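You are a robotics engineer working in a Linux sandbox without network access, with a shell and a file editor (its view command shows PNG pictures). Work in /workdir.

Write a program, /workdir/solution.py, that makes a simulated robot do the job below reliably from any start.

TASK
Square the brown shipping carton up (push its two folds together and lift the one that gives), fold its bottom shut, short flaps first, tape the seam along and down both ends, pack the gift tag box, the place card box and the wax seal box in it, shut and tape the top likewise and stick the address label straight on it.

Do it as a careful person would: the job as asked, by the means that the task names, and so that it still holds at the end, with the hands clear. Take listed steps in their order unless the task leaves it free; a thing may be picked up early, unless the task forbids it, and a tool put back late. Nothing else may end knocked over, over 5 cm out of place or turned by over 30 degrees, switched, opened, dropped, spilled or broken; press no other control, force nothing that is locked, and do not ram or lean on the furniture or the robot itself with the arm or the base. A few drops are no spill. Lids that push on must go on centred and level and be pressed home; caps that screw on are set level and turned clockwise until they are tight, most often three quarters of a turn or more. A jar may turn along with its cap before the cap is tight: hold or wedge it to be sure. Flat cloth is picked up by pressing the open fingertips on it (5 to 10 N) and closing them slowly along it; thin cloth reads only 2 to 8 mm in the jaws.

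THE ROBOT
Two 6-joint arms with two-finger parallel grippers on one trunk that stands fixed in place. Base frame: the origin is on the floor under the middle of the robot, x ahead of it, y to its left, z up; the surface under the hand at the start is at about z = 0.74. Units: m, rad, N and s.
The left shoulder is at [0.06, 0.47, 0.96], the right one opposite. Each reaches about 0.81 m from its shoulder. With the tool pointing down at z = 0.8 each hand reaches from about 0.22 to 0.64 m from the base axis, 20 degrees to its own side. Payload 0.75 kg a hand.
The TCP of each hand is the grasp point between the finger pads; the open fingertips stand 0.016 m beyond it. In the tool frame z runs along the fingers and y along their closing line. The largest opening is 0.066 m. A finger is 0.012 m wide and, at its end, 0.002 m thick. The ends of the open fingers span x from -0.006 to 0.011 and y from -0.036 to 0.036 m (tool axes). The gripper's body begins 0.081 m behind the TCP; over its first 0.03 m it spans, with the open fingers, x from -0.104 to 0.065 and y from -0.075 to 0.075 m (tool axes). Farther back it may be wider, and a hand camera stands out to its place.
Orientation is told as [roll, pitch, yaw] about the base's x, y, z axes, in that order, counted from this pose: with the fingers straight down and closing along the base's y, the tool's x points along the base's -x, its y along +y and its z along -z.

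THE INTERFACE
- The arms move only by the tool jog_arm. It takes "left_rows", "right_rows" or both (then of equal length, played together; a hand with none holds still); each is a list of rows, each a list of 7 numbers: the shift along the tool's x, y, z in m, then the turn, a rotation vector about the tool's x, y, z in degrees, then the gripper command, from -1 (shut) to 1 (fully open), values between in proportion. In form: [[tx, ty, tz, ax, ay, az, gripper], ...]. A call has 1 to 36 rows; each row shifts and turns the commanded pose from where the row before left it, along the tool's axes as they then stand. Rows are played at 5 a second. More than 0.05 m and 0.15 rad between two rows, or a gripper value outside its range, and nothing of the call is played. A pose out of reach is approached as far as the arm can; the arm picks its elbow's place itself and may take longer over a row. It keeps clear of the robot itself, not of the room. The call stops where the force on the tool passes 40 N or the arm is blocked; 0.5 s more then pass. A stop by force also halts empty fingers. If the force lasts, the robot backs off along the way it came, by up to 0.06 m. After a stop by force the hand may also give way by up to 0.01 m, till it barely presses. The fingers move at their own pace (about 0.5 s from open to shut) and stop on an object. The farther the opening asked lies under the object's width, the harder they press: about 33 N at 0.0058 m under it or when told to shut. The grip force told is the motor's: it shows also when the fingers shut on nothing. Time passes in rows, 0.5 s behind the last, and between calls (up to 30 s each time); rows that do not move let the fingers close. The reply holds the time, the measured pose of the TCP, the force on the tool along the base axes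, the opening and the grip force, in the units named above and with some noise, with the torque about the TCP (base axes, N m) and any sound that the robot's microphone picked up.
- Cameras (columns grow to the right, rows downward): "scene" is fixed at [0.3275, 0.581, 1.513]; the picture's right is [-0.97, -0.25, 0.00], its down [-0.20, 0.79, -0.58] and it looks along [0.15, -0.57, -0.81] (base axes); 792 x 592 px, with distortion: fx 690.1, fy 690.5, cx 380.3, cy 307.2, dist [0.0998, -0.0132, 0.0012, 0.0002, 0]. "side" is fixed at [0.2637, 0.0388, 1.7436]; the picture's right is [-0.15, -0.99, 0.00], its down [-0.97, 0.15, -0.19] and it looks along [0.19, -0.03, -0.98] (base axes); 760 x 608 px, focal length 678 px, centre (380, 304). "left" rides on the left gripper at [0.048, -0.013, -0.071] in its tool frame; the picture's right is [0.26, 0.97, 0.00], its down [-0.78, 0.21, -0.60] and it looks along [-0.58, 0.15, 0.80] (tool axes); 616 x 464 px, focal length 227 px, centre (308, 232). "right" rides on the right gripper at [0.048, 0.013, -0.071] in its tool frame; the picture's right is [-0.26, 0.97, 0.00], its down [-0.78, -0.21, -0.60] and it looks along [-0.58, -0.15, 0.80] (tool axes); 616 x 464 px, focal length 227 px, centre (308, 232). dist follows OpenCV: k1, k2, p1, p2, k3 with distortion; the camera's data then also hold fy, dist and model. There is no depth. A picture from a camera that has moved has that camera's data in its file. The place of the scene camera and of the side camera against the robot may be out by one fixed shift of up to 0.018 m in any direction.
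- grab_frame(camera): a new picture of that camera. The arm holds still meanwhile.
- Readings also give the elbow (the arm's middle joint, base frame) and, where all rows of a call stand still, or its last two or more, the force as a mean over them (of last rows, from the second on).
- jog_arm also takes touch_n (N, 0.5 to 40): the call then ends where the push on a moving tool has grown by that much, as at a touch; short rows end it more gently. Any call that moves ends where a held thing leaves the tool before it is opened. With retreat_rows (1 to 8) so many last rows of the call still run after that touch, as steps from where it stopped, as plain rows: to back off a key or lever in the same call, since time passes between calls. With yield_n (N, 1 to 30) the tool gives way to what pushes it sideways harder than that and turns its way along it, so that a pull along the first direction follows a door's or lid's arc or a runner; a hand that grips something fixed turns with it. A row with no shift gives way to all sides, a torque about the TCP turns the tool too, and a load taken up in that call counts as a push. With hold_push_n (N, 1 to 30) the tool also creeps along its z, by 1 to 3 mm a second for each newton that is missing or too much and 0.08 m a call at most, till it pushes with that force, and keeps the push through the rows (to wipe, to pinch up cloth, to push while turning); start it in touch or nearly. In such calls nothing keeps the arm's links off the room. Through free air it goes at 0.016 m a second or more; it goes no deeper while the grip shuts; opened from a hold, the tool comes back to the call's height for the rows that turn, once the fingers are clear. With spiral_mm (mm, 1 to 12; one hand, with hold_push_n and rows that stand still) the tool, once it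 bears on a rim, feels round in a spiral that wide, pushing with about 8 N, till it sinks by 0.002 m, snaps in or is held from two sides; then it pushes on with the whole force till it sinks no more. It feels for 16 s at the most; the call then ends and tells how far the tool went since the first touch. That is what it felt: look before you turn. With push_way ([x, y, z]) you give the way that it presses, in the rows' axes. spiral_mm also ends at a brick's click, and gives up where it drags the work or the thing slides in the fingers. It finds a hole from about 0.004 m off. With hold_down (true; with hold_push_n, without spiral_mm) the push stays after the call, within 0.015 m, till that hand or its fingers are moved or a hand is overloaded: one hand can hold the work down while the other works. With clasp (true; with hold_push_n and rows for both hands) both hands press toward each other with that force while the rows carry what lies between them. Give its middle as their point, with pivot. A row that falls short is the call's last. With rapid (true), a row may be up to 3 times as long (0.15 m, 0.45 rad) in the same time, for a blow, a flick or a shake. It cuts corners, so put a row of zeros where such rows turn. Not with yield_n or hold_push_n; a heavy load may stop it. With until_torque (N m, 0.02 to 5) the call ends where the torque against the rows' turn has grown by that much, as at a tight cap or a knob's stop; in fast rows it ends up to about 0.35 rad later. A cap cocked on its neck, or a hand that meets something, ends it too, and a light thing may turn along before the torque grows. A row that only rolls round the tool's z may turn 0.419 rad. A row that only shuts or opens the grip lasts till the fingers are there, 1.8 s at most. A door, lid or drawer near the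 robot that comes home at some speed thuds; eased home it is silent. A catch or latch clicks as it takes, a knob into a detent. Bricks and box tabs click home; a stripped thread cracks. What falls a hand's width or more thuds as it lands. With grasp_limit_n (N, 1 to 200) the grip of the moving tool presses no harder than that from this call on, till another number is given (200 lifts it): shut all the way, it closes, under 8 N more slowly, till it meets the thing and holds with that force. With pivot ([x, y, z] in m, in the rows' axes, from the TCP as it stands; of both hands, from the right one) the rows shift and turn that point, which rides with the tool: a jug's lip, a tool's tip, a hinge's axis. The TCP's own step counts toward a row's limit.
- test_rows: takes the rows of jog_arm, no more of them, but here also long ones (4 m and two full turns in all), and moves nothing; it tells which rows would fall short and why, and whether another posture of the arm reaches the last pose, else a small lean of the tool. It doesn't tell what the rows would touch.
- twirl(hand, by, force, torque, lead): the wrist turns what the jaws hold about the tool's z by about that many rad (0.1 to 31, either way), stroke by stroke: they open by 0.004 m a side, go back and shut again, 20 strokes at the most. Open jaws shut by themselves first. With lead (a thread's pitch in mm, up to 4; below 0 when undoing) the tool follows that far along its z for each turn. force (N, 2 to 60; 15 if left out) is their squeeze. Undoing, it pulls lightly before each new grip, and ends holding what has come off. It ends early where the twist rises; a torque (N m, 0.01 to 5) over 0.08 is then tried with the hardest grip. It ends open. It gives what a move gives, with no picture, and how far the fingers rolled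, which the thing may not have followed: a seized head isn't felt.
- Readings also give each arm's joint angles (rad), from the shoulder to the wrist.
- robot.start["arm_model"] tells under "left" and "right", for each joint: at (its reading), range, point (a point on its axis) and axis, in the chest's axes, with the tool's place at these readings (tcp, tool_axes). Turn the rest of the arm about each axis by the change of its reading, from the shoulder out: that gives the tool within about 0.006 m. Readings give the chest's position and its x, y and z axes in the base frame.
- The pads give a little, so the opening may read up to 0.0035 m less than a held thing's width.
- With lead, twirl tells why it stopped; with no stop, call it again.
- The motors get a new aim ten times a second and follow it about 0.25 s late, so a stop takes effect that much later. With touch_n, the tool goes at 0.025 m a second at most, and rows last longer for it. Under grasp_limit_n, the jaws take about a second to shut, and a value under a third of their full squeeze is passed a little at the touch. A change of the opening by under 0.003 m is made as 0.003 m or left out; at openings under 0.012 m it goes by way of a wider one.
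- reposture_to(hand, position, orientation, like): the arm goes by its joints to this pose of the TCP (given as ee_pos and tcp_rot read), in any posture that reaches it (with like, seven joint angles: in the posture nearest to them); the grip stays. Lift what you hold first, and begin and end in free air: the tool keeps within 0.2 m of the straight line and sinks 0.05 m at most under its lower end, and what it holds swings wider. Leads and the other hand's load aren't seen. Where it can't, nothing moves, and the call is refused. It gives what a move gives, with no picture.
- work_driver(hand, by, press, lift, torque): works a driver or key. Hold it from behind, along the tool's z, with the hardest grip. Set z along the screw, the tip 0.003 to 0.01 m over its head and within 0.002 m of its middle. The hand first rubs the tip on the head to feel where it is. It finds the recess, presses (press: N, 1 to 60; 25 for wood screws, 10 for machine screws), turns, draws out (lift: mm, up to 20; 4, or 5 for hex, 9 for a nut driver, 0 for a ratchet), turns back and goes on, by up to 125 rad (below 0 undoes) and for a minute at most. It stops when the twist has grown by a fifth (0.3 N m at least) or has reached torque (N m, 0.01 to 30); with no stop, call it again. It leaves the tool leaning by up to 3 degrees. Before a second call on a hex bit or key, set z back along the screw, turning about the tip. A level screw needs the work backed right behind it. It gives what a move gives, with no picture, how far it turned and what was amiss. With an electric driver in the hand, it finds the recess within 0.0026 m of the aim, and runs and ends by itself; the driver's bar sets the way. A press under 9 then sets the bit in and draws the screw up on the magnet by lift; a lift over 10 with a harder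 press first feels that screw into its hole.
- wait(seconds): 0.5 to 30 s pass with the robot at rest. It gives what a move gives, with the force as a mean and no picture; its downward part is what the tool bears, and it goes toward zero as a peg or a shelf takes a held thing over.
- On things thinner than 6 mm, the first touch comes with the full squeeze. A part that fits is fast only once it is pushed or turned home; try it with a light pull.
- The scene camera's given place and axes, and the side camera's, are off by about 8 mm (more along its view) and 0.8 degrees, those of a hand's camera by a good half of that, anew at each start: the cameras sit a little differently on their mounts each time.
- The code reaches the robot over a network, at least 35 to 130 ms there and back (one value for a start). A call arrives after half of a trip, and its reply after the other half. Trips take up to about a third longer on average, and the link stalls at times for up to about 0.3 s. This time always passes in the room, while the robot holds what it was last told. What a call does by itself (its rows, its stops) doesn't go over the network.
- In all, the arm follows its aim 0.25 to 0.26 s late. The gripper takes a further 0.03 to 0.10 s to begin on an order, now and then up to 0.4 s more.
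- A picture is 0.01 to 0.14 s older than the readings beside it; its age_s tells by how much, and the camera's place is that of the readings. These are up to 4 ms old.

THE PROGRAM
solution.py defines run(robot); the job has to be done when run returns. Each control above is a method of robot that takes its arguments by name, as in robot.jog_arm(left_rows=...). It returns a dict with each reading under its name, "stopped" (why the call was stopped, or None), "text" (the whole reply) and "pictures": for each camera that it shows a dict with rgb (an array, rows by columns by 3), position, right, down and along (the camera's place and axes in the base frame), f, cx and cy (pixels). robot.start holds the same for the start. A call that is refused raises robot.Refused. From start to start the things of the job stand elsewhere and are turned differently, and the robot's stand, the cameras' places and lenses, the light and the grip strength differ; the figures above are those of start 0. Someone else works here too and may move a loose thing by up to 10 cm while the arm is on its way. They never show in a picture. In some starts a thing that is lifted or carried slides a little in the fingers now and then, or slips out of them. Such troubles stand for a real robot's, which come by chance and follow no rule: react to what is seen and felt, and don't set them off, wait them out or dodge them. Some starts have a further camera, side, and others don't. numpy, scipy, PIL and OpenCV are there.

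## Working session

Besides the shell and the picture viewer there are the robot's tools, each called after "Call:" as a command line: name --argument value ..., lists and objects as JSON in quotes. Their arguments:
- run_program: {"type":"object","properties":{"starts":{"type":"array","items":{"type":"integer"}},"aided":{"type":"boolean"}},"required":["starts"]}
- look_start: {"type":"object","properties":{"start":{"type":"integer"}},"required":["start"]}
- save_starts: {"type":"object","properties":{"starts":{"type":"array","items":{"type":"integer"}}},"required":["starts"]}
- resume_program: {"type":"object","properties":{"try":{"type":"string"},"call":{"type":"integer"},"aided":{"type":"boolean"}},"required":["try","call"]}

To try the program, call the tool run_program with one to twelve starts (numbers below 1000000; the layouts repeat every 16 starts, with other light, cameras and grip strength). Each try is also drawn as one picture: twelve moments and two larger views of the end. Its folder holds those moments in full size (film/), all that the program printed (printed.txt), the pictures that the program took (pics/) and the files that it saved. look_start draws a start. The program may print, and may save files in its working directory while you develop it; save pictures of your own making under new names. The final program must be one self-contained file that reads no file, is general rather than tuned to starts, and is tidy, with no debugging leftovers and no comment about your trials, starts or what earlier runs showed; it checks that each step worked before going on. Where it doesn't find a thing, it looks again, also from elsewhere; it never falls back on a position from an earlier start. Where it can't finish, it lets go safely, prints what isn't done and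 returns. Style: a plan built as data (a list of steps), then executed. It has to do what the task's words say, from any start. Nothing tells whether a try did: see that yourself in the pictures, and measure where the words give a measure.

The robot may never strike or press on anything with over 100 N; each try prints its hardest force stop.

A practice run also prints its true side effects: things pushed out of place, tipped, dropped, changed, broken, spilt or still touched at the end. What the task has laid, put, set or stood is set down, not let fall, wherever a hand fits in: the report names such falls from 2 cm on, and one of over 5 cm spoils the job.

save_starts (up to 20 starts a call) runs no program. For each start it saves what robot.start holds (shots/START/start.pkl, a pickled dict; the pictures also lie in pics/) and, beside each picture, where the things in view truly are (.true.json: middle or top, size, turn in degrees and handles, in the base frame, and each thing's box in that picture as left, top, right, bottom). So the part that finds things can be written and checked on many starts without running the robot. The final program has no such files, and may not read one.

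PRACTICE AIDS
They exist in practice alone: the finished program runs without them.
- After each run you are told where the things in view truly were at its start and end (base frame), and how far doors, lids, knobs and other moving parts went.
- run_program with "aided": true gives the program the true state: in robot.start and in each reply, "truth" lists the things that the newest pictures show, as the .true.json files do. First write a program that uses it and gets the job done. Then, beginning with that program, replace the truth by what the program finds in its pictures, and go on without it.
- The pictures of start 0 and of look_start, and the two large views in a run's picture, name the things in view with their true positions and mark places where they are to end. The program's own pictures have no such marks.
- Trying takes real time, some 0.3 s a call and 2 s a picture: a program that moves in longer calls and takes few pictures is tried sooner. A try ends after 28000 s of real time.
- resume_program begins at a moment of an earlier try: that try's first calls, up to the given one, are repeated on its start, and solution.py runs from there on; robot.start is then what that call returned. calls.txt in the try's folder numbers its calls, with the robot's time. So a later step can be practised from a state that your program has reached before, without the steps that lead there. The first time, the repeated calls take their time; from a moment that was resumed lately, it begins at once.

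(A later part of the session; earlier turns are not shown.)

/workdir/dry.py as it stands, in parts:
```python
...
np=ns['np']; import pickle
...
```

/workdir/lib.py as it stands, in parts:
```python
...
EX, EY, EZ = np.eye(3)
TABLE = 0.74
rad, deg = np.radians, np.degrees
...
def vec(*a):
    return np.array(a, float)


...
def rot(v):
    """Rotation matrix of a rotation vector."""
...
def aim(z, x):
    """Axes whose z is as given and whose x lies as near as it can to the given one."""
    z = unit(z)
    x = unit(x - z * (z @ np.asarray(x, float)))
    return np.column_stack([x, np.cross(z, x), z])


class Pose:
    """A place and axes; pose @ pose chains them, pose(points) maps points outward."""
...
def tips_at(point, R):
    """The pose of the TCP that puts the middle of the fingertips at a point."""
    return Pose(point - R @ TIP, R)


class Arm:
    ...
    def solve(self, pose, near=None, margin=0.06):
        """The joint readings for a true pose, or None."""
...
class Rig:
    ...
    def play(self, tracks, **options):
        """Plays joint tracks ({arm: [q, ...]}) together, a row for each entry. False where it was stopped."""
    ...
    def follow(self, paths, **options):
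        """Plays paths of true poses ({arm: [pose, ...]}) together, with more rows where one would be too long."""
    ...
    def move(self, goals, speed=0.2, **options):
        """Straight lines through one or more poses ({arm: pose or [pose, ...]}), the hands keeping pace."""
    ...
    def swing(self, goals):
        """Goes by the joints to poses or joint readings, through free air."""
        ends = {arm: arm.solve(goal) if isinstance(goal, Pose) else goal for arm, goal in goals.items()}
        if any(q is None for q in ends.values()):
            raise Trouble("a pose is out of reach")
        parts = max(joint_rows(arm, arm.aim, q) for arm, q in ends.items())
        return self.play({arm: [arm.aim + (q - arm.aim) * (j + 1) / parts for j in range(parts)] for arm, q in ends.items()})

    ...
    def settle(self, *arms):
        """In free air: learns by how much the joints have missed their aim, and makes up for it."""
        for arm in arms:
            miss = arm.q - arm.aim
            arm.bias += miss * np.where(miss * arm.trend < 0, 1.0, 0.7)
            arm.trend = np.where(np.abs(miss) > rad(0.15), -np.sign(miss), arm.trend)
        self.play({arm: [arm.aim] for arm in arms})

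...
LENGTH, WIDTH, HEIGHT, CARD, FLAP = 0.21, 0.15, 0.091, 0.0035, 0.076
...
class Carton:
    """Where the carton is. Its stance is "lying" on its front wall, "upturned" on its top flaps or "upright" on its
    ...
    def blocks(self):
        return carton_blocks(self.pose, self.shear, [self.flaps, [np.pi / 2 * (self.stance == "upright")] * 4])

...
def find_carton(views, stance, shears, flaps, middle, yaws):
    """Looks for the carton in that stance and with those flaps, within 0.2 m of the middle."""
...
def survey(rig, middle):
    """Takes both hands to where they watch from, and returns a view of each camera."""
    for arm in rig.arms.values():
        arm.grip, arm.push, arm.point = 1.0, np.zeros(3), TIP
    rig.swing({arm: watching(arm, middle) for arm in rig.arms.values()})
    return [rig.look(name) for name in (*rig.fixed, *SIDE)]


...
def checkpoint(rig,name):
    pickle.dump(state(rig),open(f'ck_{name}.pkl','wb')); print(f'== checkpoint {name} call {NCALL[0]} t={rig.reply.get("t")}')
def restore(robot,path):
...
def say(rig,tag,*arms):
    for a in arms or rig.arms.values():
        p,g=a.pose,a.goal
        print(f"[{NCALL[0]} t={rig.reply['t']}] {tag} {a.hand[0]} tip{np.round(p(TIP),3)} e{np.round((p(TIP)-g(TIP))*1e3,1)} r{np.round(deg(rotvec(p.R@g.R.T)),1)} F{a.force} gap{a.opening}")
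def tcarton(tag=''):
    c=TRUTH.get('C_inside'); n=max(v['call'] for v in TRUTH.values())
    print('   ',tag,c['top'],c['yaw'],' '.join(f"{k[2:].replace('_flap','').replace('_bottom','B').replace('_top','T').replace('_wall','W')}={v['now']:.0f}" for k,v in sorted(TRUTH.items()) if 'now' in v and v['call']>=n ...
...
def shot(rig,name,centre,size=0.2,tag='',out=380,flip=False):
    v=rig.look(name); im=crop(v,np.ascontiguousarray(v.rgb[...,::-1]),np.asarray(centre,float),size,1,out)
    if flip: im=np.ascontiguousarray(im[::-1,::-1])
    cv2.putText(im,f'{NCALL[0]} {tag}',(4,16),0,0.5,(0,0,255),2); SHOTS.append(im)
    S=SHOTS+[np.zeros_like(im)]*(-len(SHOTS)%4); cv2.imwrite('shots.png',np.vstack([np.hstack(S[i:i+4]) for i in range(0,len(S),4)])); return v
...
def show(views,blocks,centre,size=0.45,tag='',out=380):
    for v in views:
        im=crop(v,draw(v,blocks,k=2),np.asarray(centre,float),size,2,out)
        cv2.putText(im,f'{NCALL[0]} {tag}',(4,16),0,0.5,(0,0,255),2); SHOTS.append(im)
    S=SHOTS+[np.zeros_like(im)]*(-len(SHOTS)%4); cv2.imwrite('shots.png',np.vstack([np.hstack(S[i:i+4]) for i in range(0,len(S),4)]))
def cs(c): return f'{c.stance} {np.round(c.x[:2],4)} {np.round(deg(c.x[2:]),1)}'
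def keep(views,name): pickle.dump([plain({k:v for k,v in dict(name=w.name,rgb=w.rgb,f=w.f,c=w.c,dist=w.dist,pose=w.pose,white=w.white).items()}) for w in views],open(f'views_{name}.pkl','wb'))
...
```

```bash
cd /workdir; for r in 022 033 039 040 042 043 044 045 046 047; do echo "=== $r"; f=$(ls -d runs/${r}_*)/solution.py; awk '/^RESUME *=/{p=1} p' $f | tail -n +1 | awk 'BEGIN{c=0} /^RESUME *=/{c++} {a[NR]=$0; if ($0 ~ /^RESUME *=/) s=NR} END{for(i=s;i<=NR;i++) print a[i]}'; done
```

```text
=== 022
RESUME='/workdir/runs/017_start15/ck_cal.pkl'
def main(rig):
    L,R=rig.left,rig.right
    C=lying(rig.flat); u,v=C.R[:,0],C.R[:,1]; o=vec(*C.p[:2],TABLE)
    def tilt(d,t): return d*np.sin(rad(t))-EZ*np.cos(rad(t))
    def at(p,R,E): return Pose(p-R@E,R)
    EP,EM=vec(0.004,0,0.016),vec(-0.001,0,0.016)
    def RL(t): return aim(tilt(v,t),-u)
    def RR(t): return aim(tilt(-u,t),u)
    pl=o+0.025*u-0.13*v; pr=o+0.262*u-0.03*v
    L.grip=-1; R.grip=-1; T=43
    rig.swing({L:at(pl+0.08*EZ,RL(T),EP),R:at(pr+0.08*EZ,RR(14),EM)})
    rig.move({L:at(pl+0.02*EZ,RL(T),EP),R:at(pr+0.02*EZ,RR(14),EM)}); rig.settle(L,R); say(rig,'above')
    rig.move({L:at(pl+0.008*EZ,RL(T),EP),R:at(pr+0.004*EZ,RR(14),EM)},0.05); say(rig,'down'); snap(rig,'side'); tcarton()
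    def th(): return TRUTH['C_left_wall']['now']
    rig.move({L:at(pl+0.016*v+0.008*EZ,RL(T),EP)},0.02); say(rig,'wedge',L); tcarton(); snap(rig,'left','side')
    L.push=-8*EZ+1.5*v
    rig.move({L:at(pl+0.016*v+0.005*EZ,RL(T),EP)},0.02); say(rig,'press',L); tcarton(); snap(rig,'left','side')
    def arc(t,r=0.148): return o+(0.106+r*np.cos(rad(t)))*u+(r*np.sin(rad(t))-0.002)*EZ-0.03*v
    R.push=-3*u
    for t in (2,8,18,30,45,60):
        rig.move({R:at(arc(t),RR(14+t*0.8),EM)},0.05); say(rig,f'lift{t}',R); tcarton(th())
        if th()<t-12: snap(rig,'left','scene','side'); return
    def arc2(t,r=0.135): return o+0.105*u+0.0035*EZ+r*(np.cos(rad(t))*u+np.sin(rad(t))*EZ)+0.004*(np.sin(rad(t))*u-np.cos(rad(t))*EZ)-0.03*v
    R.push=-1*u
    snap(rig,'scene','side')
    checkpoint(rig,'sq')
    for top in (70,90,110,130,150):
        rig.move({R:[at(arc2(t),RR(60),TIP) for t in range(70,top+1,10)]},0.08); say(rig,f'to{top}',R); tcarton(th())
        if th()<30: return
        if top in (90,130): snap(rig,'scene','side')
        for t in range(top-10,30,-10):
            rig.move({R:at(arc2(t),RR(60),TIP)},0.1); print('  back',t,th())
            if th()>t+12: break
=== 033
RESUME='/workdir/runs/032_start15/ck_squared.pkl'
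def main(rig):
    L,R=rig.left,rig.right; W=vec(0.46,0,0)
    V=survey(rig,W); keep(V,'slant'); t=time.time()
    c,sc,sup=find_carton(V,'lying',rad(np.arange(10,101,15)),np.zeros(4),rig.mat,rad(-90)); print(cs(c),sc,sup,time.time()-t); tcarton()
    show(V,c.blocks(),c.level((0.03,0,0.05)))
    u,v=c.u,c.w; r=0.045
    p=c.pose((-0.105+r*np.cos(c.shear),0,r*np.sin(c.shear)+0.004)); RL=aim(slant(u,18),-u)
    rig.move({L:[tips_at(p+0.15*EZ-0.015*u,RL),tips_at(p-0.015*u,RL)]}); rig.settle(L)
    rig.move({L:tips_at(p+0.09*u,RL)},0.06); say(rig,'pushed',L)
    rig.move({L:tips_at(p+0.05*u+0.2*EZ,RL)})
    V=survey(rig,W)
    c,sc,sup=find_carton(V,'lying',rad(np.arange(10,101,15)),np.zeros(4),rig.mat,rad(-90)); print(cs(c),sc,sup); tcarton()
    show(V,c.blocks(),c.level((0.03,0,0.05)))
    rig.carton=c; checkpoint(rig,'pushed')
    o,u,v=c.level.p,c.u,c.w
    def wall(t,r=0.135): 
        a=rad(t); return tips_at(o+0.105*u+CARD*EZ+r*(np.cos(a)*u+np.sin(a)*EZ)+0.004*(np.sin(a)*u-np.cos(a)*EZ),aim(slant(-u,min(60,15+0.8*t)),u))
    EP=vec(0.008,0,0.016); RL=aim(slant(v,53),-EZ); pin=Pose(o-0.107*v+CARD*EZ-RL@EP,RL); L.point=EP
    t0=deg(c.shear); R.grip=-1
    rig.move({L:[pin+(0.2*EZ-0.05*v),pin+(0.02*EZ-0.03*v)],R:[wall(t0)+(0.05*u+0.12*EZ),wall(t0)+0.04*u]}); rig.settle(L,R)
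    rig.move({L:pin+0.008*EZ},0.08); rig.move({L:pin},0.04); L.push=-10*EZ; rig.move({L:pin+-0.001*EZ},0.02); say(rig,'pin',L); shot(rig,'left',pin.p,0.2,flip=True)
    R.push=-2*u
    rig.move({R:[wall(t) for t in np.linspace(t0,136,11)]},0.1); rig.call('wait',seconds=8); say(rig,'bent'); shot(rig,'side',o,0.5); tcarton()
    R.push=0*u
    rig.move({R:[wall(t) for t in (120,105,90,78)]},0.1)
    L.push=0*EZ; rig.move({L:[pin+0.008*EZ,pin+(0.03*EZ-0.04*v),pin+(0.2*EZ-0.06*v)],R:[R.goal,R.goal+(0.04*u+0.03*EZ),R.goal+(0.06*u+0.12*EZ)]})
    V=survey(rig,W); keep(V,'square')
    c,sc,sup=find_carton(V,'lying',rad(np.arange(10,101,15)),np.zeros(4),rig.mat,rad(-90)); print(cs(c),sc,sup); tcarton()
    show(V[2:],c.blocks(),c.level((0.0,0,0.08)))
    rig.carton=c; checkpoint(rig,'square')
=== 039
RESUME='/workdir/runs/033_start15/ck_square.pkl'
def main(rig):
    L,R=rig.left,rig.right
    c=Carton('lying',vec(0.5026,0.0175,rad(-84.3),rad(86.2)))
    u,v=c.u,c.w
    top=WIDTH*np.sin(c.shear)+CARD/2
    al=rad(25)
    G=tips_at(vec(-0.01,-0.1215+0.026,top),aim(vec(np.sin(al),np.cos(al),0),-vec(np.cos(al),-np.sin(al),0)))
    P0=c.pose@G; back=-0.045*P0.R[:,2]
    L.grip=0.2
    rig.swing({L:L.solve(P0+(back+0.08*EZ),vec(0,0,0,-2,1.3,1))}); rig.move({L:P0+back}); rig.settle(L)
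    rig.move({L:P0},0.08); say(rig,'at',L); shot(rig,'scene',P0.p,0.4,'at')
    rig.grip({L:-1},3); say(rig,'grip',L); tcarton()
    piv=vec(0,0.1215,-CARD); p0=c.pose(piv); p1=vec(0.44,0.03,TABLE)-0.078*v
    def held(th):
        Rm=c.pose.R@rot(-rad(th)*EX)
        s=np.clip(th/75,0,1)
        return Pose(p0+(p1-p0)*s-Rm@piv,Rm)@G
    for a,b in ((0,30),(30,60),(60,90)):
        rig.move({L:[held(t) for t in np.arange(a+5,b+1,5)]},0.1); say(rig,f'th{b}',L); shot(rig,'scene',vec(0.48,0,0.85),0.5,f'{b}'); tcarton()
    rig.grip({L:0.3},2); rig.move({L:L.goal+-0.06*L.goal.R[:,2]},0.1)
    views=survey(rig,vec(0.45,0.02))
    c,s=find_carton(views,'upturned',[rad(90)],[0]*4,vec(0.45,0.02),[c.x[2]]); print(cs(c),s); tcarton()
    show(views,c.blocks(),vec(0.45,0.02,0.85))
    rig.cx=c.x; checkpoint(rig,'stand')
=== 040
RESUME='/workdir/runs/039_start15/ck_stand.pkl'
def main(rig):
    L,R=rig.left,rig.right
    c=Carton('upturned',rig.cx)
    Hs={L:c.hinge(3),R:c.hinge(1)}
    def at(a,th,r=None,off=0):
        H=Hs[a]; t=rad(th); r=np.interp(th,[0,90,140],[0.062,0.055,0.045])
        p=H(r*vec(np.sin(t),0,np.cos(t))+(CARD/2+0.002+off)*vec(-np.cos(t),0,np.sin(t)))
        return tips_at(p,aim(slant(H.R[:,0],np.interp(th,[0,60,130],[40,35,12])),-c.w))
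    for a in Hs: a.grip=-1
    rig.swing({a:at(a,0,off=0.03)+0.05*EZ for a in Hs}); rig.move({a:at(a,0,off=0.015) for a in Hs}); rig.settle(L,R)
    for lo,hi in ((-10,30),(30,60),(60,90),(90,120),(120,145)):
        rig.move({a:[at(a,t) for t in np.arange(lo+5,hi+1,5)] for a in Hs},0.1); say(rig,f'th{hi}'); shot(rig,'scene',vec(0.45,0.03,0.9),0.4,f'{hi}'); tcarton()
    rig.call('wait',seconds=6); say(rig,'held'); tcarton()
    rig.move({a:at(a,145)+0.1*EZ for a in Hs},0.1); tcarton()
    views=survey(rig,vec(0.45,0.02)); tcarton()
    c,s=Carton('upturned',np.r_[c.x[:4],0,rad(90),0,rad(90)]).fitted(views,[0.01,0.01,0.1,0.1,0.05,0.2,0.05,0.2]); print(cs(c),s)
    show(views[:3],c.blocks(),vec(0.45,0.02,0.85))
    rig.cx=c.x; checkpoint(rig,'short')
=== 042
RESUME='/workdir/runs/040_start15/ck_short.pkl'
def main(rig):
    L,R=rig.left,rig.right
    c=Carton('upturned',rig.cx)
    Hs={L:c.hinge(3),R:c.hinge(1)}
    def at(a,th,off=0):
        H=Hs[a]; t=rad(th); r=0.046
        p=H(r*vec(np.sin(t),0,np.cos(t))+(CARD/2+0.002+off)*vec(-np.cos(t),0,np.sin(t)))
        return tips_at(p,aim(slant(H.R[:,0],np.interp(th,[80,140],[20,6])),-c.w))
    for a in Hs: a.grip=-1
    rig.swing({a:at(a,80,off=0.1) for a in Hs}); rig.move({a:at(a,80,off=0.015) for a in Hs}); rig.settle(L,R)
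    for lo,hi,F in ((75,120,5),(120,140,6),(140,150,7),(150,155,9)):
        t=rad(hi)
        for a in Hs: a.push=F*(np.cos(t)*Hs[a].R[:,0]-np.sin(t)*EZ)
        rig.move({a:[at(a,t) for t in np.arange(lo+5,hi+1,5)] for a in Hs},0.1); say(rig,f'th{hi}'); shot(rig,'scene',vec(0.45,0.03,0.9),0.4,f'{hi}'); tcarton()
    rig.call('wait',seconds=20); say(rig,'held'); tcarton()
    for a in Hs: a.push=0*EZ
    rig.move({a:[at(a,120),at(a,80),at(a,80,0.1)] for a in Hs},0.1); tcarton()
    views=survey(rig,vec(0.45,0.02)); tcarton()
    c,s=Carton('upturned',np.r_[c.x[:4],0,rad(90),0,rad(90)]).fitted(views,[0.01,0.01,0.1,0.1,0.05,0.2,0.05,0.2]); print(cs(c),s)
    show(views[:3],c.blocks(),vec(0.45,0.02,0.85))
    rig.cx=c.x; checkpoint(rig,'short')
=== 043
RESUME='/workdir/runs/042_start15/ck_short.pkl'
def main(rig):
    L,R=rig.left,rig.right
    c=Carton('upturned',rig.cx)
    Hs={L:c.hinge(2),R:c.hinge(0)}
    def at(a,th,r=None,off=0):
        H=Hs[a]; t=rad(th); r=np.interp(th,[0,90],[0.064,0.058])
        p=H(r*vec(np.sin(t),0,np.cos(t))+(CARD/2+0.005*np.cos(t)+0.002+off)*vec(-np.cos(t),0,np.sin(t)))-a.side*c.u*np.interp(th,[30,90],[0,0.025])
        return tips_at(p,aim(slant(a.side*c.u,42),-c.w))
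    for a in Hs: a.grip=-1
    rig.swing({a:at(a,0,off=0.02)+0.06*EZ for a in Hs}); rig.move({a:at(a,0,off=0.015) for a in Hs}); rig.settle(L,R)
    for lo,hi in ((-5,15),(15,30),(30,60),(60,90),(90,100)):
        t=rad(hi)
        for a in Hs: a.push=5*(np.cos(t)*Hs[a].R[:,0]-np.sin(t)*EZ)
        rig.move({a:[at(a,t) for t in np.arange(lo+5,hi+1,5)] for a in Hs},0.1); say(rig,f'th{hi}'); shot(rig,'scene',vec(0.45,0.03,0.9),0.4,f'{hi}'); tcarton()
        if max(norm(a.pose.p-a.goal.p) for a in Hs)>0.025: break
    rig.call('wait',seconds=8); say(rig,'held'); tcarton()
    for a in Hs: a.push=0*EZ
    rig.move({a:[at(a,t) for t in (90,75,60,45,30)]+[at(a,30)+0.05*EZ] for a in Hs},0.1); tcarton()
    views=survey(rig,vec(0.45,0.02)); tcarton()
    c,s=Carton('upturned',np.r_[c.x[:4],rad(50),rad(90),rad(50),rad(90)]).fitted(views,[0.01,0.01,0.1,0.1,0.2,0.01,0.2,0.01]); print(cs(c),s)
    show(views[:3],c.blocks(),vec(0.45,0.02,0.85))
    rig.cx=c.x; checkpoint(rig,'long')
=== 044
RESUME='/workdir/runs/043_start15/ck_long.pkl'
def main(rig):
    L,R=rig.left,rig.right; H=GUN_HOLD
    c=Carton('upturned',rig.cx); u,w=c.u,c.w; t=-u
    shut=Carton('upturned',np.r_[c.x[:4],[rad(90)]*4]).blocks()
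    top=c.level.p+(c.rim+CARD/2)*EZ
    G=Pose(vec(0.594,0.295,0.769),rot(rad(-90)*EZ))
    L.grip=0.4
    rig.swing({L:G@H+0.12*EZ}); rig.move({L:G@H+0.045*EZ}); rig.settle(L); rig.move({L:G@H},0.1)
    rig.grip({L:-1},4); say(rig,'shut',L)
    L.load=(0.4,H.inv()((-0.005,-0.008,-0.003))); L.point=H.inv()(ROLLER)
    rig.move({L:G@H+0.25*EZ},0.15)
    rig.swing({L:gunpose(top+0.12*EZ-0.1*u,40,t)}); clr(rig,c.blocks(),'up')
    R.grip=-1
    RR=aim(slant(w,68),EZ); E=vec(-0.001,0,0.016)
    def hold(du,h,dw=0.028): return Pose(top+du*u+dw*w+h*EZ-RR@E,RR)
    rig.swing({R:R.solve(hold(-0.04,0.075,-0.03)+0.1*u,vec(0,0,0,-1.5,1.2,-1.5))}); clr(rig,c.blocks(),'R')
    rig.move({R:hold(-0.04,0.06)}); rig.settle(R); R.point=vec(-0.012,0,-0.012); R.push=-12*EZ
    rig.move({R:hold(-0.04,0.0)},0.05); say(rig,'hold',R); clr(rig,shut,'hold'); shot(rig,'scene',top,0.4,'hold'); tcarton()
    rig.move({L:gunpose(top+0.11*EZ+0.13*u,45,t)}); clr(rig,shut,'over')
    rig.move({L:gunpose(top+0.03*EZ+0.145*u,56,t)},0.1); rig.settle(L); clr(rig,shut,'56'); say(rig,'ready'); 
    shot(rig,'scene',top,0.4,'ready'); shot(rig,'side',top,0.4,'ready'); shot(rig,'right',top+0.1*u,0.3,'ready',flip=True); tgun(rig); tcarton()
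    checkpoint(rig,'ready')
    rig.move({L:gunpose(top-0.018*EZ+0.135*u,56,t)},0.05); say(rig,'beside',L); clr(rig,shut,'beside')
    L.push=5*t; rig.move({L:gunpose(top-0.018*EZ+0.12*u,56,t)},0.03); say(rig,'wall',L); tgun(rig); tcarton(); shot(rig,'side',top+0.1*u,0.25,'wall')
    rig.move({L:gunpose(top-0.0*EZ+0.12*u,56,t)},0.03); say(rig,'edge',L); tgun(rig)
    for a in (30,60,90):
        n=np.cos(rad(a))*u+np.sin(rad(a))*EZ; L.push=-6*n
        rig.move({L:gunpose(top+0.104*u-0.002*EZ+0.014*n,56,t)},0.03)
    say(rig,'top',L); tgun(rig); shot(rig,'right',top+0.1*u,0.25,'top',flip=True)
    rig.move({L:gunpose(top+0.05*u+0.012*EZ,56,t)},0.04); say(rig,'along',L); clr(rig,shut,'along'); tgun(rig); tcarton()
    shot(rig,'right',top+0.08*u,0.25,'along',flip=True); shot(rig,'side',top+0.08*u,0.25,'along')
    checkpoint(rig,'along')
=== 045
RESUME='/workdir/runs/044_start15/ck_along.pkl'
def main(rig):
    L,R=rig.left,rig.right; H=GUN_HOLD
    c=Carton('upturned',np.r_[0.435,0.038,rad(-76),rad(87.4),[rad(90)]*4]); u,w=c.u,c.w; t=-u
    shut=c.blocks()
    top=c.level.p+(c.rim+CARD/2)*EZ
    RR=aim(slant(w,68),EZ); E=vec(-0.001,0,0.016)
    def hold(du,h,dw=0.028): return Pose(top+du*u+dw*w+h*EZ-RR@E,RR)
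    L.push=-10*EZ; rig.move({L:gunpose(top+0.06*u+0.012*EZ,56,t)},0.04)
    R.push=0*EZ; rig.move({R:hold(-0.03,0.02)},0.05); tcarton('holder off'); clr(rig,shut,'off')
    rig.move({R:hold(-0.03,0.02,-0.06)},0.1); clr(rig,shut,'back'); shot(rig,'scene',top,0.3,'off')
    rig.move({R:hold(0.06,0.02,-0.06)},0.1); clr(rig,shut,'right')
    L.push=-10*EZ+2*t
    for s,phi in ((0,50),(-0.08,42)):
        rig.move({L:gunpose(top+s*u+0.012*EZ,phi,t)},0.04); say(rig,'along',L); clr(rig,shut,'along'); tgun(rig); tcarton()
    shot(rig,'side',top,0.3,'along'); shot(rig,'right',top,0.4,'along',flip=True)
    rig.move({R:hold(0.06,0.015)},0.1); R.push=-14*EZ; rig.move({R:hold(0.06,0)},0.05); clr(rig,shut,'hold'); tcarton()
    rig.move({L:gunpose(top-0.104*u+0.012*EZ,42,t)},0.04)
    for a in (30,60,90):
        n=np.sin(rad(a))*t+np.cos(rad(a))*EZ; L.push=-5*n+2*np.cross(np.cross(EZ,t),n)
        rig.move({L:gunpose(top+0.104*t-0.002*EZ+0.016*n,42,t)},0.03)
    say(rig,'corner',L); tgun(rig); tcarton(); shot(rig,'scene',top+0.1*t,0.25,'corner')
    rig.move({L:gunpose(top+0.12*t-0.045*EZ,42,t)},0.03); say(rig,'down',L); tgun(rig); tcarton(); clr(rig,shut,'down'); shot(rig,'scene',top+0.1*t,0.25,'down')
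    checkpoint(rig,'down')
    for phi in (55,68,80):
        rig.move({L:gunpose(top+(0.12+0.0003*(phi-50))*t-0.045*EZ,phi,t)},0.05); say(rig,f'phi{phi}',L); tgun(rig); tcarton(); clr(rig,shut,'cut'); shot(rig,'scene',top+0.1*t,0.25,f'phi{phi}')
=== 046
RESUME='/workdir/runs/045_start15/ck_down.pkl'
def main(rig):
    L,R=rig.left,rig.right; H=GUN_HOLD
    c=Carton('upturned',np.r_[0.435,0.038,rad(-76),rad(87.4),[rad(90)]*4]); u,w=c.u,c.w; t=-u
    shut=c.blocks()
    top=c.level.p+(c.rim+CARD/2)*EZ
    RR=aim(slant(w,68),EZ); E=vec(-0.001,0,0.016)
    def hold(du,h,dw=0.028): return Pose(top+du*u+dw*w+h*EZ-RR@E,RR)
    for phi in (48,55):
        rig.move({L:gunpose(top+(0.12+0.0003*(phi-50))*t-0.045*EZ,phi,t)},0.05); say(rig,f'phi{phi}',L)
    L.push=0*t; rig.move({L:[gunpose(top+0.15*t-0.04*EZ,55,t),gunpose(top+0.16*t+0.06*EZ+0.05*w,50,t)]},0.1)
    R.push=0*t; rig.move({R:[hold(0.06,0.03),hold(0.1,0.05,-0.04)]},0.1); tcarton()
    G=Pose(vec(0.594,0.295,0.769),rot(rad(-90)*EZ))
    L.point=TIP
    rig.swing({L:G@H+0.15*EZ,R:watching(R,top)}); rig.move({L:G@H+0.02*EZ},0.1); rig.settle(L); rig.move({L:G@H+0.0*EZ},0.05); L.load=(0,L.load[1]); rig.grip({L:-1}); say(rig,'put',L)
    rig.grip({L:0.4},3); rig.move({L:G@H+0.12*EZ},0.1)
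    views=survey(rig,top); tcarton(); keep(views,'taped')
    c,s=c.fitted(views,[0.01,0.01,0.1,0.1,0.01,0.01,0.01,0.01]); print(cs(c),s); top=c.level.p+(c.rim+CARD/2)*EZ
    rig.cx=c.x; checkpoint(rig,'taped')
    ims=[]
    for a in (L,R):
        rig.swing({a:watching(a,top)+(-0.12*EZ-0.05*a.side*u+0.08*w)}); v=rig.look(a.hand)
        ims.append(ortho(v,top-a.side*0.1085*c.u,-a.side*c.w,EZ,(-0.09,0.09),(-0.12,0.02),k=3500))
    ims.append(cv2.resize(ortho(views[1],top,c.u,c.w,(-0.13,0.13),(-0.1,0.1),k=2450),(637,ims[0].shape[0])))
    cv2.imwrite('shots.png',np.hstack(ims))
=== 047
RESUME=(45,208)
def main(rig):
    L,R=rig.left,rig.right; H=GUN_HOLD
    c=Carton('upturned',np.r_[0.4338,0.0373,rad(-76),rad(87.4),[rad(90)]*4]); u,w=c.u,c.w; t=-u
    shut=c.blocks()
    top=c.level.p+(c.rim+CARD/2)*EZ
    for a in (30,60,90):
        n=np.sin(rad(a))*t+np.cos(rad(a))*EZ; L.push=-10*n+2*np.cross(np.cross(EZ,t),n)
        rig.move({L:gunpose(top+0.105*t-0.002*EZ+0.0155*n,38,t)},0.03)
    say(rig,'corner',L); tgun(rig); tcarton()
    rig.move({L:gunpose(top+0.121*t-0.045*EZ,38,t)},0.03); say(rig,'down',L); tgun(rig); tcarton(); clr(rig,shut,'down')
    def peek(phi):
        L.push=0*t; rig.move({L:gunpose(top+0.15*t-0.045*EZ,phi,t)},0.05); shot(rig,'scene',top+0.1*t,0.2,'peek'); shot(rig,'left',top+0.1*t,0.2,'peek')
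    peek(38)
    rig.move({L:gunpose(top+0.135*t-0.005*EZ,38,t)},0.05); rig.move({L:gunpose(top+0.135*t-0.005*EZ,29,t)},0.05); clr(rig,shut,'14')
    L.push=-8*t; rig.move({L:gunpose(top+0.121*t-0.005*EZ,29,t)},0.03); say(rig,'on',L)
    rig.move({L:gunpose(top+0.121*t-0.045*EZ,29,t)},0.03); say(rig,'down',L); tgun(rig); tcarton(); clr(rig,shut,'down')
    peek(38)
```

View /workdir/start0/pics/000_scene.png

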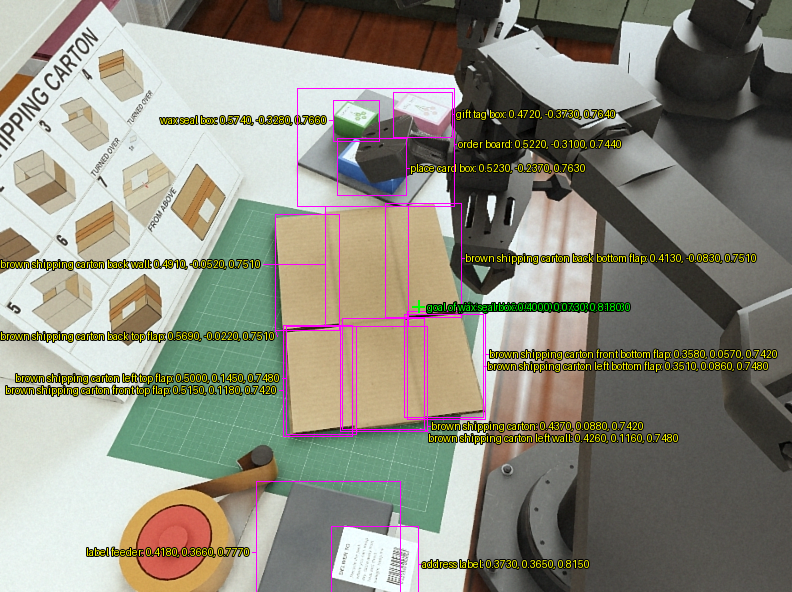

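```bash
cd /workdir; ls runs/046_start15 runs/046_start15/im; nproc; free -g
```

```text
runs/046_start15:
calls.txt
ck_taped.pkl
film
film.png
im
log.pkl
out.txt
pics
printed.txt
shots.png
solution.py
views_taped.pkl

runs/046_start15/im:
227_scene.png
228_side.png
229_left.png
230_right.png
232_left.png
234_right.png
2
               total        used        free      shared  buff/cache   available
Mem:               3           0           3           0           0           3
Swap:              0           0           0
```

```bash
cd /workdir; cat > t.py <<'EOF'
from lib import *
rig=restore(None,'/workdir/runs/046_start15/ck_taped.pkl')
L,R=rig.left,rig.right
def hand(a,K,th,beta):
    # K: frame at grip axis middle (x=u); th rotation about u; beta tilt rel. carton
    F=K@Pose(R=rot(th*EX)); f=vec(a.side,0,0)
    z=f*np.cos(beta)-EZ*np.sin(beta)
    return F@tips_at(-f*(LENGTH/2+CARD),aim(z,EZ))
for cx in ((0.434,0.037,-76),(0.46,0.12,-90),(0.33,-0.07,-90),(0.40,0.05,-100)):
  for sgn in (1,-1):
    print(cx,sgn)
    for a in (L,R):
        q=vec(0,0,0,-1,1.2,1); out=[]
        for t in np.linspace(0,1,7):
            K=Pose(vec(cx[0],cx[1],np.interp(t,[0,0.2,0.8,1],[0.841,0.91,0.91,0.809])),rot(rad(cx[2])*EZ))
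            P=hand(a,K,sgn*np.pi*t,rad(np.interp(t,[0,1],[35,-40])))
            qq=a.solve(P,q)
            if qq is None: out.append('None'); continue
            q=qq; out.append(str(np.round(deg(q[2:])).astype(int)))
        print('  ',a.hand,' '.join(out))
EOF
python3 t.py
```

```text
(0.434, 0.037, -76) 1
   left [124 103  40  41] [133 133  49  -9] [133 136  69 -45] [125 121  78 -69] [118 103  74 -86] [ 115   89   60 -101] [ 121  100   35 -135]
   right [81 61 62 65] [94 86 60 20] [ 91  96  74 -17] [ 78  90  85 -41] [ 64  78  90 -59] [ 62  63  84 -81] [  79   57   58 -112]
(0.434, 0.037, -76) -1
   left [124 103  40  41] [119  97  62  71] [123 111  74  87] [130 129  77 106] [136 143  64 133] [133 -44 -40  -8] [121 -80 -34  45]
   right [81 61 62 65] [68 68 83 94] [ 73  82  87 115] [ 86  94  82 134] [ 98  99  68 161] [  97   84   54 -158] [  79   57   58 -112]
(0.46, 0.12, -90) 1
   left [108  72  59  50] [118  93  64   8] [116  99  79 -28] [105  92  90 -54] [ 95  79  91 -74] [ 95  68  81 -96] [ 107   69   54 -128]
   right [80 69 43 74] [ 94 106  41  16] [ 93 118  57 -25] [ 82 107  68 -47] [ 70  89  71 -61] [ 66  70  65 -76] [ 76  62  41 -99]
(0.46, 0.12, -90) -1
   left [108  72  59  50] [99 72 82 79] [101  84  90 101] [112  96  87 122] [121 103  74 150] [ 121   93   58 -170] [ 107   69   54 -128]
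   right [80 69 43 74] [73 78 63 96] [ 78  97  69 111] [ 89 114  65 127] [ 97 123  51 152] [  94  103   34 -160] [ 76  62  41 -99]
(0.33, -0.07, -90) 1
   left [117 101  38  46] [127 134  45  -7] [127 137  66 -43] [119 123  75 -67] [111 104  71 -83] [109  89  58 -97] [ 114   96   33 -129]
   right [134  87  49  34] [143 110  59 -10] [142 111  78 -47] [133  98  86 -73] [125  84  83 -91] [ 124   74   70 -109] [ 132   87   44 -145]
(0.33, -0.07, -90) -1
   left [117 101  38  46] [113  97  60  75] [116 112  72  90] [124 131  74 109] [130 145  61 135] [127 -43 -37  -6] [114 -84 -33  51]
   right [134  87  49  34] [127  79  72  65] [130  90  83  83] [138 105  86 103] [146 118  74 132] [145 -68 -50  -8] [132 -93 -43  35]
(0.4, 0.05, -100) 1
   left [106  71  59  51] [117  93  64   9] [114 100  79 -27] [103  92  89 -53] [ 93  80  91 -73] [ 92  68  82 -95] [ 105   69   55 -127]
   right [115 101  34  45] [125 138  42 -12] [125 140  63 -46] [118 124  72 -70] [111 105  68 -86] [108  88  54 -99] [ 112   95   30 -129]
(0.4, 0.05, -100) -1
   left [106  71  59  51] [96 73 82 81] [ 99  84  89 102] [110  97  86 123] [119 103  74 151] [ 119   93   57 -169] [ 105   69   55 -127]
   right [115 101  34  45] [112  97  56  72] [116 113  69  87] [123 133  72 106] [128 148  58 130] [124 141  34 167] [ 112   95   30 -129]
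```

```bash
cd /workdir; cat > e.py <<'EOF'
RESUME='/workdir/runs/046_start15/ck_taped.pkl'
def main(rig):
    L,R=rig.left,rig.right
    c=Carton('upturned',rig.cx); u=c.u
    def hand(a,z,th,beta,off=0):
        F=(c.level+(z-TABLE)*EZ)@Pose(R=rot(rad(th)*EX)); f=vec(a.side,0,0); b=rad(beta)
        return F@tips_at(-f*(LENGTH/2+CARD+off+0.004*abs(np.sin(b))),aim(f*np.cos(b)-EZ*np.sin(b),EZ))
    A=(L,R)
    for a in A: a.grip=1
    rig.swing({a:a.solve(hand(a,0.93,0,45,0.04),vec(0,0,0,1.3,1,1)) for a in A})
    rig.move({a:hand(a,0.841,0,35,0.02) for a in A}); rig.settle(L,R); say(rig,'beside')
    rig.move({a:hand(a,0.841,0,35,0.0) for a in A},0.04); say(rig,'at')
    for F in (4,8,12):
        for a in A: a.push=F*a.side*u
        rig.play({a:[a.aim]*2 for a in A})
    say(rig,'clasp'); shot(rig,'scene',vec(0.44,0.04,0.88),0.5,'clasp'); tcarton()
    for a in A: a.push=12*a.side*u+1.2*EZ
    rig.move({a:hand(a,0.88,0,30) for a in A},0.06); say(rig,'lift'); shot(rig,'scene',vec(0.44,0.04,0.88),0.5,'lift'); tcarton()
    if TRUTH['C_inside']['top'][2]>0 and False: return
    ts=np.linspace(0,1,25)
    P={a:[hand(a,np.interp(t,[0,0.15,0.8,1],[0.88,0.91,0.91,0.87]),180*t,np.interp(t,[0,0.4,0.6,1],[30,0,0,-38])) for t in ts] for a in A}
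    for k in range(4):
        rig.follow({a:P[a][1+6*k:7+6*k] for a in A}); say(rig,f'turn{k}'); shot(rig,'scene',vec(0.44,0.04,0.88),0.5,f'turn{k}'); tcarton()
    rig.move({a:hand(a,0.806,180,-42) for a in A},0.06); say(rig,'down'); shot(rig,'scene',vec(0.44,0.04,0.85),0.5,'down'); tcarton()
    for F in (8,4,0):
        for a in A: a.push=F*a.side*u
        rig.play({a:[a.aim] for a in A})
    rig.move({a:[hand(a,0.815,180,-42,0.02),hand(a,0.97,180,-42,0.04)] for a in A})
    views=survey(rig,c.x); keep(views,'upright')
    c,s=find_carton(views,'upright',[rad(90)],[0]*4,c.x,[c.x[2]]); print(cs(c),s); tcarton()
    show(views,c.blocks(),vec(0.45,0.02,0.85))
    rig.cx=c.x; checkpoint(rig,'upright')
EOF
./mk e.py && python3 dry.py
```

```text
dry ok, t= 32.60000000000001
```

Call:
resume_program --try "046_start15" --call 230 --aided true

```text
start 15: the program ran to its end; ended at 362 s after 29 calls; force stops 0; side effects: none; picture: runs/048_start15/film.png
truly, at the start (base frame, m): brown shipping carton middle [0.482, 0.034, 0.742], turned -87.0 degrees; gift tag box middle [0.605, -0.354, 0.764], turned -165.0 degrees; brown shipping carton inside top [0.443, 0.032, 0.818], turned -87.0 degrees; place card box middle [0.462, -0.381, 0.763], turned -165.0 degrees; wax seal box middle [0.513, -0.29, 0.766], turned -165.0 degrees; address label middle [0.383, 0.266, 0.815], turned -103.0 degrees; brown shipping carton left bottom flap middle [0.401, 0.06, 0.748], turned to 0.0 degrees (shut 90.0, open 0.0); brown shipping carton front bottom flap middle [0.399, 0.029, 0.742], turned to 0.0 degrees (shut 90.0, open 0.0); brown shipping carton left wall middle [0.481, 0.064, 0.748], turned to 2.0 degrees (shut 90.0, open 0.0); label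 feeder middle [0.427, 0.256, 0.777], turned -103.0 degrees; brown shipping carton back bottom flap middle [0.406, -0.12, 0.751], turned to 0.0 degrees (shut 90.0, open 0.0); brown shipping carton left top flap middle [0.561, 0.068, 0.748], turned to 0.0 degrees (shut 90.0, open 0.0); brown shipping carton front top flap middle [0.566, 0.038, 0.742], turned to 0.0 degrees (shut 90.0, open 0.0); brown shipping carton back wall middle [0.49, -0.116, 0.751], turned to 178.0 degrees (shut 90.0, open 0.0); brown shipping carton back top flap middle [0.574, -0.112, 0.751], turned to 0.0 degrees (shut 90.0, open 0.0); red tape gun middle [0.58, 0.33, 0.769], turned -90.0 degrees
truly, at the end (base frame, m): brown shipping carton middle [0.411, 0.031, 0.861], turned -73.0 degrees; gift tag box middle [0.605, -0.354, 0.764], turned -165.0 degrees; brown shipping carton inside top [0.485, 0.053, 0.901], turned -73.0 degrees; place card box middle [0.462, -0.381, 0.763], turned -165.0 degrees; wax seal box middle [0.511, -0.267, 0.766], turned -166.0 degrees; address label middle [0.383, 0.266, 0.815], turned -103.0 degrees; brown shipping carton left bottom flap middle [0.465, 0.115, 0.902], turned to 91.2 degrees (shut 90.0, open 0.0); brown shipping carton left wall middle [0.455, 0.152, 0.861], turned to 87.4 degrees (shut 90.0, open 0.0); brown shipping carton front bottom flap middle [0.448, 0.042, 0.907], turned to 90.0 degrees (shut 90.0, open 0.0); brown shipping carton right bottom flap middle [0.507, -0.016, 0.903], turned to 90.9 degrees (shut 90.0, open 0.0); label feeder middle [0.427, 0.256, 0.777], turned -103.0 degrees; brown shipping carton right wall middle [0.516, -0.053, 0.861], turned to 87.4 degrees (shut 90.0, open 0.0); brown shipping carton back bottom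 flap middle [0.523, 0.057, 0.907], turned to 90.3 degrees (shut 90.0, open 0.0); brown shipping carton left top flap middle [0.455, 0.151, 0.781], turned to 1.1 degrees (shut 90.0, open 0.0); brown shipping carton front top flap middle [0.41, 0.031, 0.778], turned to -0.7 degrees (shut 90.0, open 0.0); brown shipping carton right top flap middle [0.516, -0.053, 0.781], turned to 0.5 degrees (shut 90.0, open 0.0)
truly, parts that move: brown shipping carton left bottom flap turns from 90 (shut) to 0 (open) degrees: 0 at the start, 0 to 91.3 on the way, 91.2 at the end; brown shipping carton front bottom flap turns from 90 (shut) to 0 (open) degrees: 0 at the start, 0 to 90 on the way, 90 at the end; brown shipping carton left wall turns from 90 (shut) to 0 (open) degrees: 2 at the start, 2 to 87.4 on the way, 87.4 at the end; brown shipping carton back bottom flap turns from 90 (shut) to 0 (open) degrees: 0 at the start, 0 to 90.3 on the way, 90.3 at the end; brown shipping carton left top flap turns from 90 (shut) to 0 (open) degrees: 0 at the start, 0 to 1.1 on the way, 1.1 at the end; brown shipping carton front top flap turns from 90 (shut) to 0 (open) degrees: 0 at the start, -4.7 to 1 on the way, -0.7 at the end; brown shipping carton back wall turns from 90 (shut) to 0 (open) degrees: 178 at the start, 92.6 to 178 on the way, 92.6 at the end; brown shipping carton back top flap turns from 90 (shut) to 0 (open) degrees: 0 at the start, 0 to 2.8 on the way, 1.6 at the end
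```

```bash
cd /workdir; ./last
```

```text
## runs/048_start15
[233 t=334.0] beside l tip[0.402 0.164 0.841] e[ 0.5 -0.5  0. ] r[-0.2 -0.4  0.1] F[ 7.2 -2.1 -6.4] gap0.066
[233 t=334.0] beside r tip[ 0.467 -0.09   0.839] e[ 0.9 -0.7 -2. ] r[ 0.3  0.2 -0.3] F[11.2  5.6 -6.4] gap0.066
[234 t=335.2] at l tip[0.408 0.145 0.84 ] e[ 0.9  0.7 -0.9] r[-0.3  0.3  0.2] F[-7.5  5.6  5.6] gap0.066
[234 t=335.2] at r tip[ 0.464 -0.072  0.84 ] e[ 2.9 -2.4 -1.1] r[ 0.3 -0.  -0.7] F[-7.6 -5.7  3.4] gap0.066
[237 t=338.3] clasp l tip[0.408 0.145 0.839] e[ 1.5 -0.1 -1.9] r[ 0.2 -0.6  0. ] F[-2.6 12.6  2.7] gap0.066
[237 t=338.3] clasp r tip[ 0.466 -0.072  0.841] e[ 5.4 -1.4  0.4] r[ 0.5 -0.7 -0.5] F[  1.6 -12.1   3.1] gap0.066
     [0.427, 0.039, 0.901] -73.0 backB=90 backW=93 frontB=90 leftB=91 leftT=0 leftW=87 rightB=91 rightT=0 rightW=87
[239 t=340.0] lift l tip[0.407 0.144 0.88 ] e[ 0.6 -0.1 -0.4] r[-0.3 -0.8 -0.1] F[ 4.3  7.9 -6.9] gap0.066
[239 t=340.0] lift r tip[ 0.463 -0.072  0.878] e[ 2.  -1.7 -2.1] r[ 0.4 -0.4 -0.5] F[12.8 -6.5 -6.4] gap0.066
     [0.427, 0.039, 0.901] -73.0 backB=90 backW=93 frontB=90 leftB=91 leftT=0 leftW=87 rightB=91 rightT=0 rightW=87
[241 t=343.2] turn0 l tip[0.408 0.144 0.915] e[0.7 0.9 4.5] r[-1.1  0.2  0.5] F[-10.9  17.1   9.6] gap0.0654
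[241 t=343.2] turn0 r tip[ 0.464 -0.07   0.915] e[ 3.  -1.4  5.1] r[ 0.6  0.7 -0.7] F[ -5.7 -17.3   5.7] gap0.0657
     [0.436, 0.042, 0.901] -73.0 backB=90 backW=93 frontB=90 leftB=91 leftT=0 leftW=87 rightB=91 rightT=-0 rightW=87
[243 t=345.9] turn1 l tip[0.408 0.143 0.92 ] e[0.6 0.6 9.6] r[-1.7 -0.4 -0.1] F[-7.4 13.9  3.6] gap0.0648
[243 t=345.9] turn1 r tip[ 0.465 -0.07   0.923] e[ 4.4 -2.1 12.6] r[ 1.3  0.4 -0.6] F[  2.8 -11.8   4.9] gap0.0648
     [0.458, 0.047, 0.899] -73.0 backB=90 backW=93 frontB=90 leftB=91 leftT=0 leftW=87 rightB=91 rightT=-0 rightW=87
[245 t=348.7] turn2 l tip[0.405 0.141 0.91 ] e[-1.6 -2.6  0.2] r[-0.4  0.7  0.3] F[-4.6 10.4 -6.4] gap0.066
[245 t=348.7] turn2 r tip[ 0.465 -0.071  0.913] e[ 4.7 -2.6  3.3] r[ 0.5  0.9 -1.2] F[ 3.7 -9.5 -4.9] gap0.066
     [0.478, 0.051, 0.902] -72.0 backB=90 backW=93 frontB=90 leftB=91 leftT=0 leftW=87 rightB=91 rightT=-0 rightW=87
[247 t=352.0] turn3 l tip[0.409 0.145 0.871] e[2.5 0.4 0.9] r[-0.6  0.5  0.9] F[ 7.1  6.3 -4.5] gap0.066
[247 t=352.0] turn3 r tip[ 0.465 -0.071  0.87 ] e[ 3.7 -1.2 -0.3] r[ 0.4  1.3 -2.1] F[14.7 -3.7 -3.9] gap0.066
     [0.485, 0.054, 0.901] -73.0 backB=90 frontB=90 frontT=-1 leftB=91 leftT=0 leftW=87 rightB=91 rightT=-0 rightW=87
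[249 t=354.3] down l tip[0.415 0.146 0.814] e[8.2 1.  7.7] r[-1.3 -0.7  1.8] F[-12.2  18.7  13.1] gap0.0657
[249 t=354.3] down r tip[ 0.469 -0.07   0.815] e[7.9 0.7 9.2] r[ 1.3  0.1 -1.8] F[ -2.9 -17.2   8.3] gap0.066
     [0.491, 0.055, 0.901] -74.0 backB=90 frontB=90 frontT=-5 leftB=91 leftT=1 leftW=87 rightB=91 rightT=0 rightW=87
upright [0.4887 0.0484] [-73.6  87.4   1.7   0.4  -0.7  -0.7] 0.6517150395778364
     [0.485, 0.053, 0.901] -73.0 backB=90 frontB=90 frontT=-1 leftB=91 leftT=1 leftW=87 rightB=91 rightT=0 rightW=87
== checkpoint upright call 259 t=361.1
```

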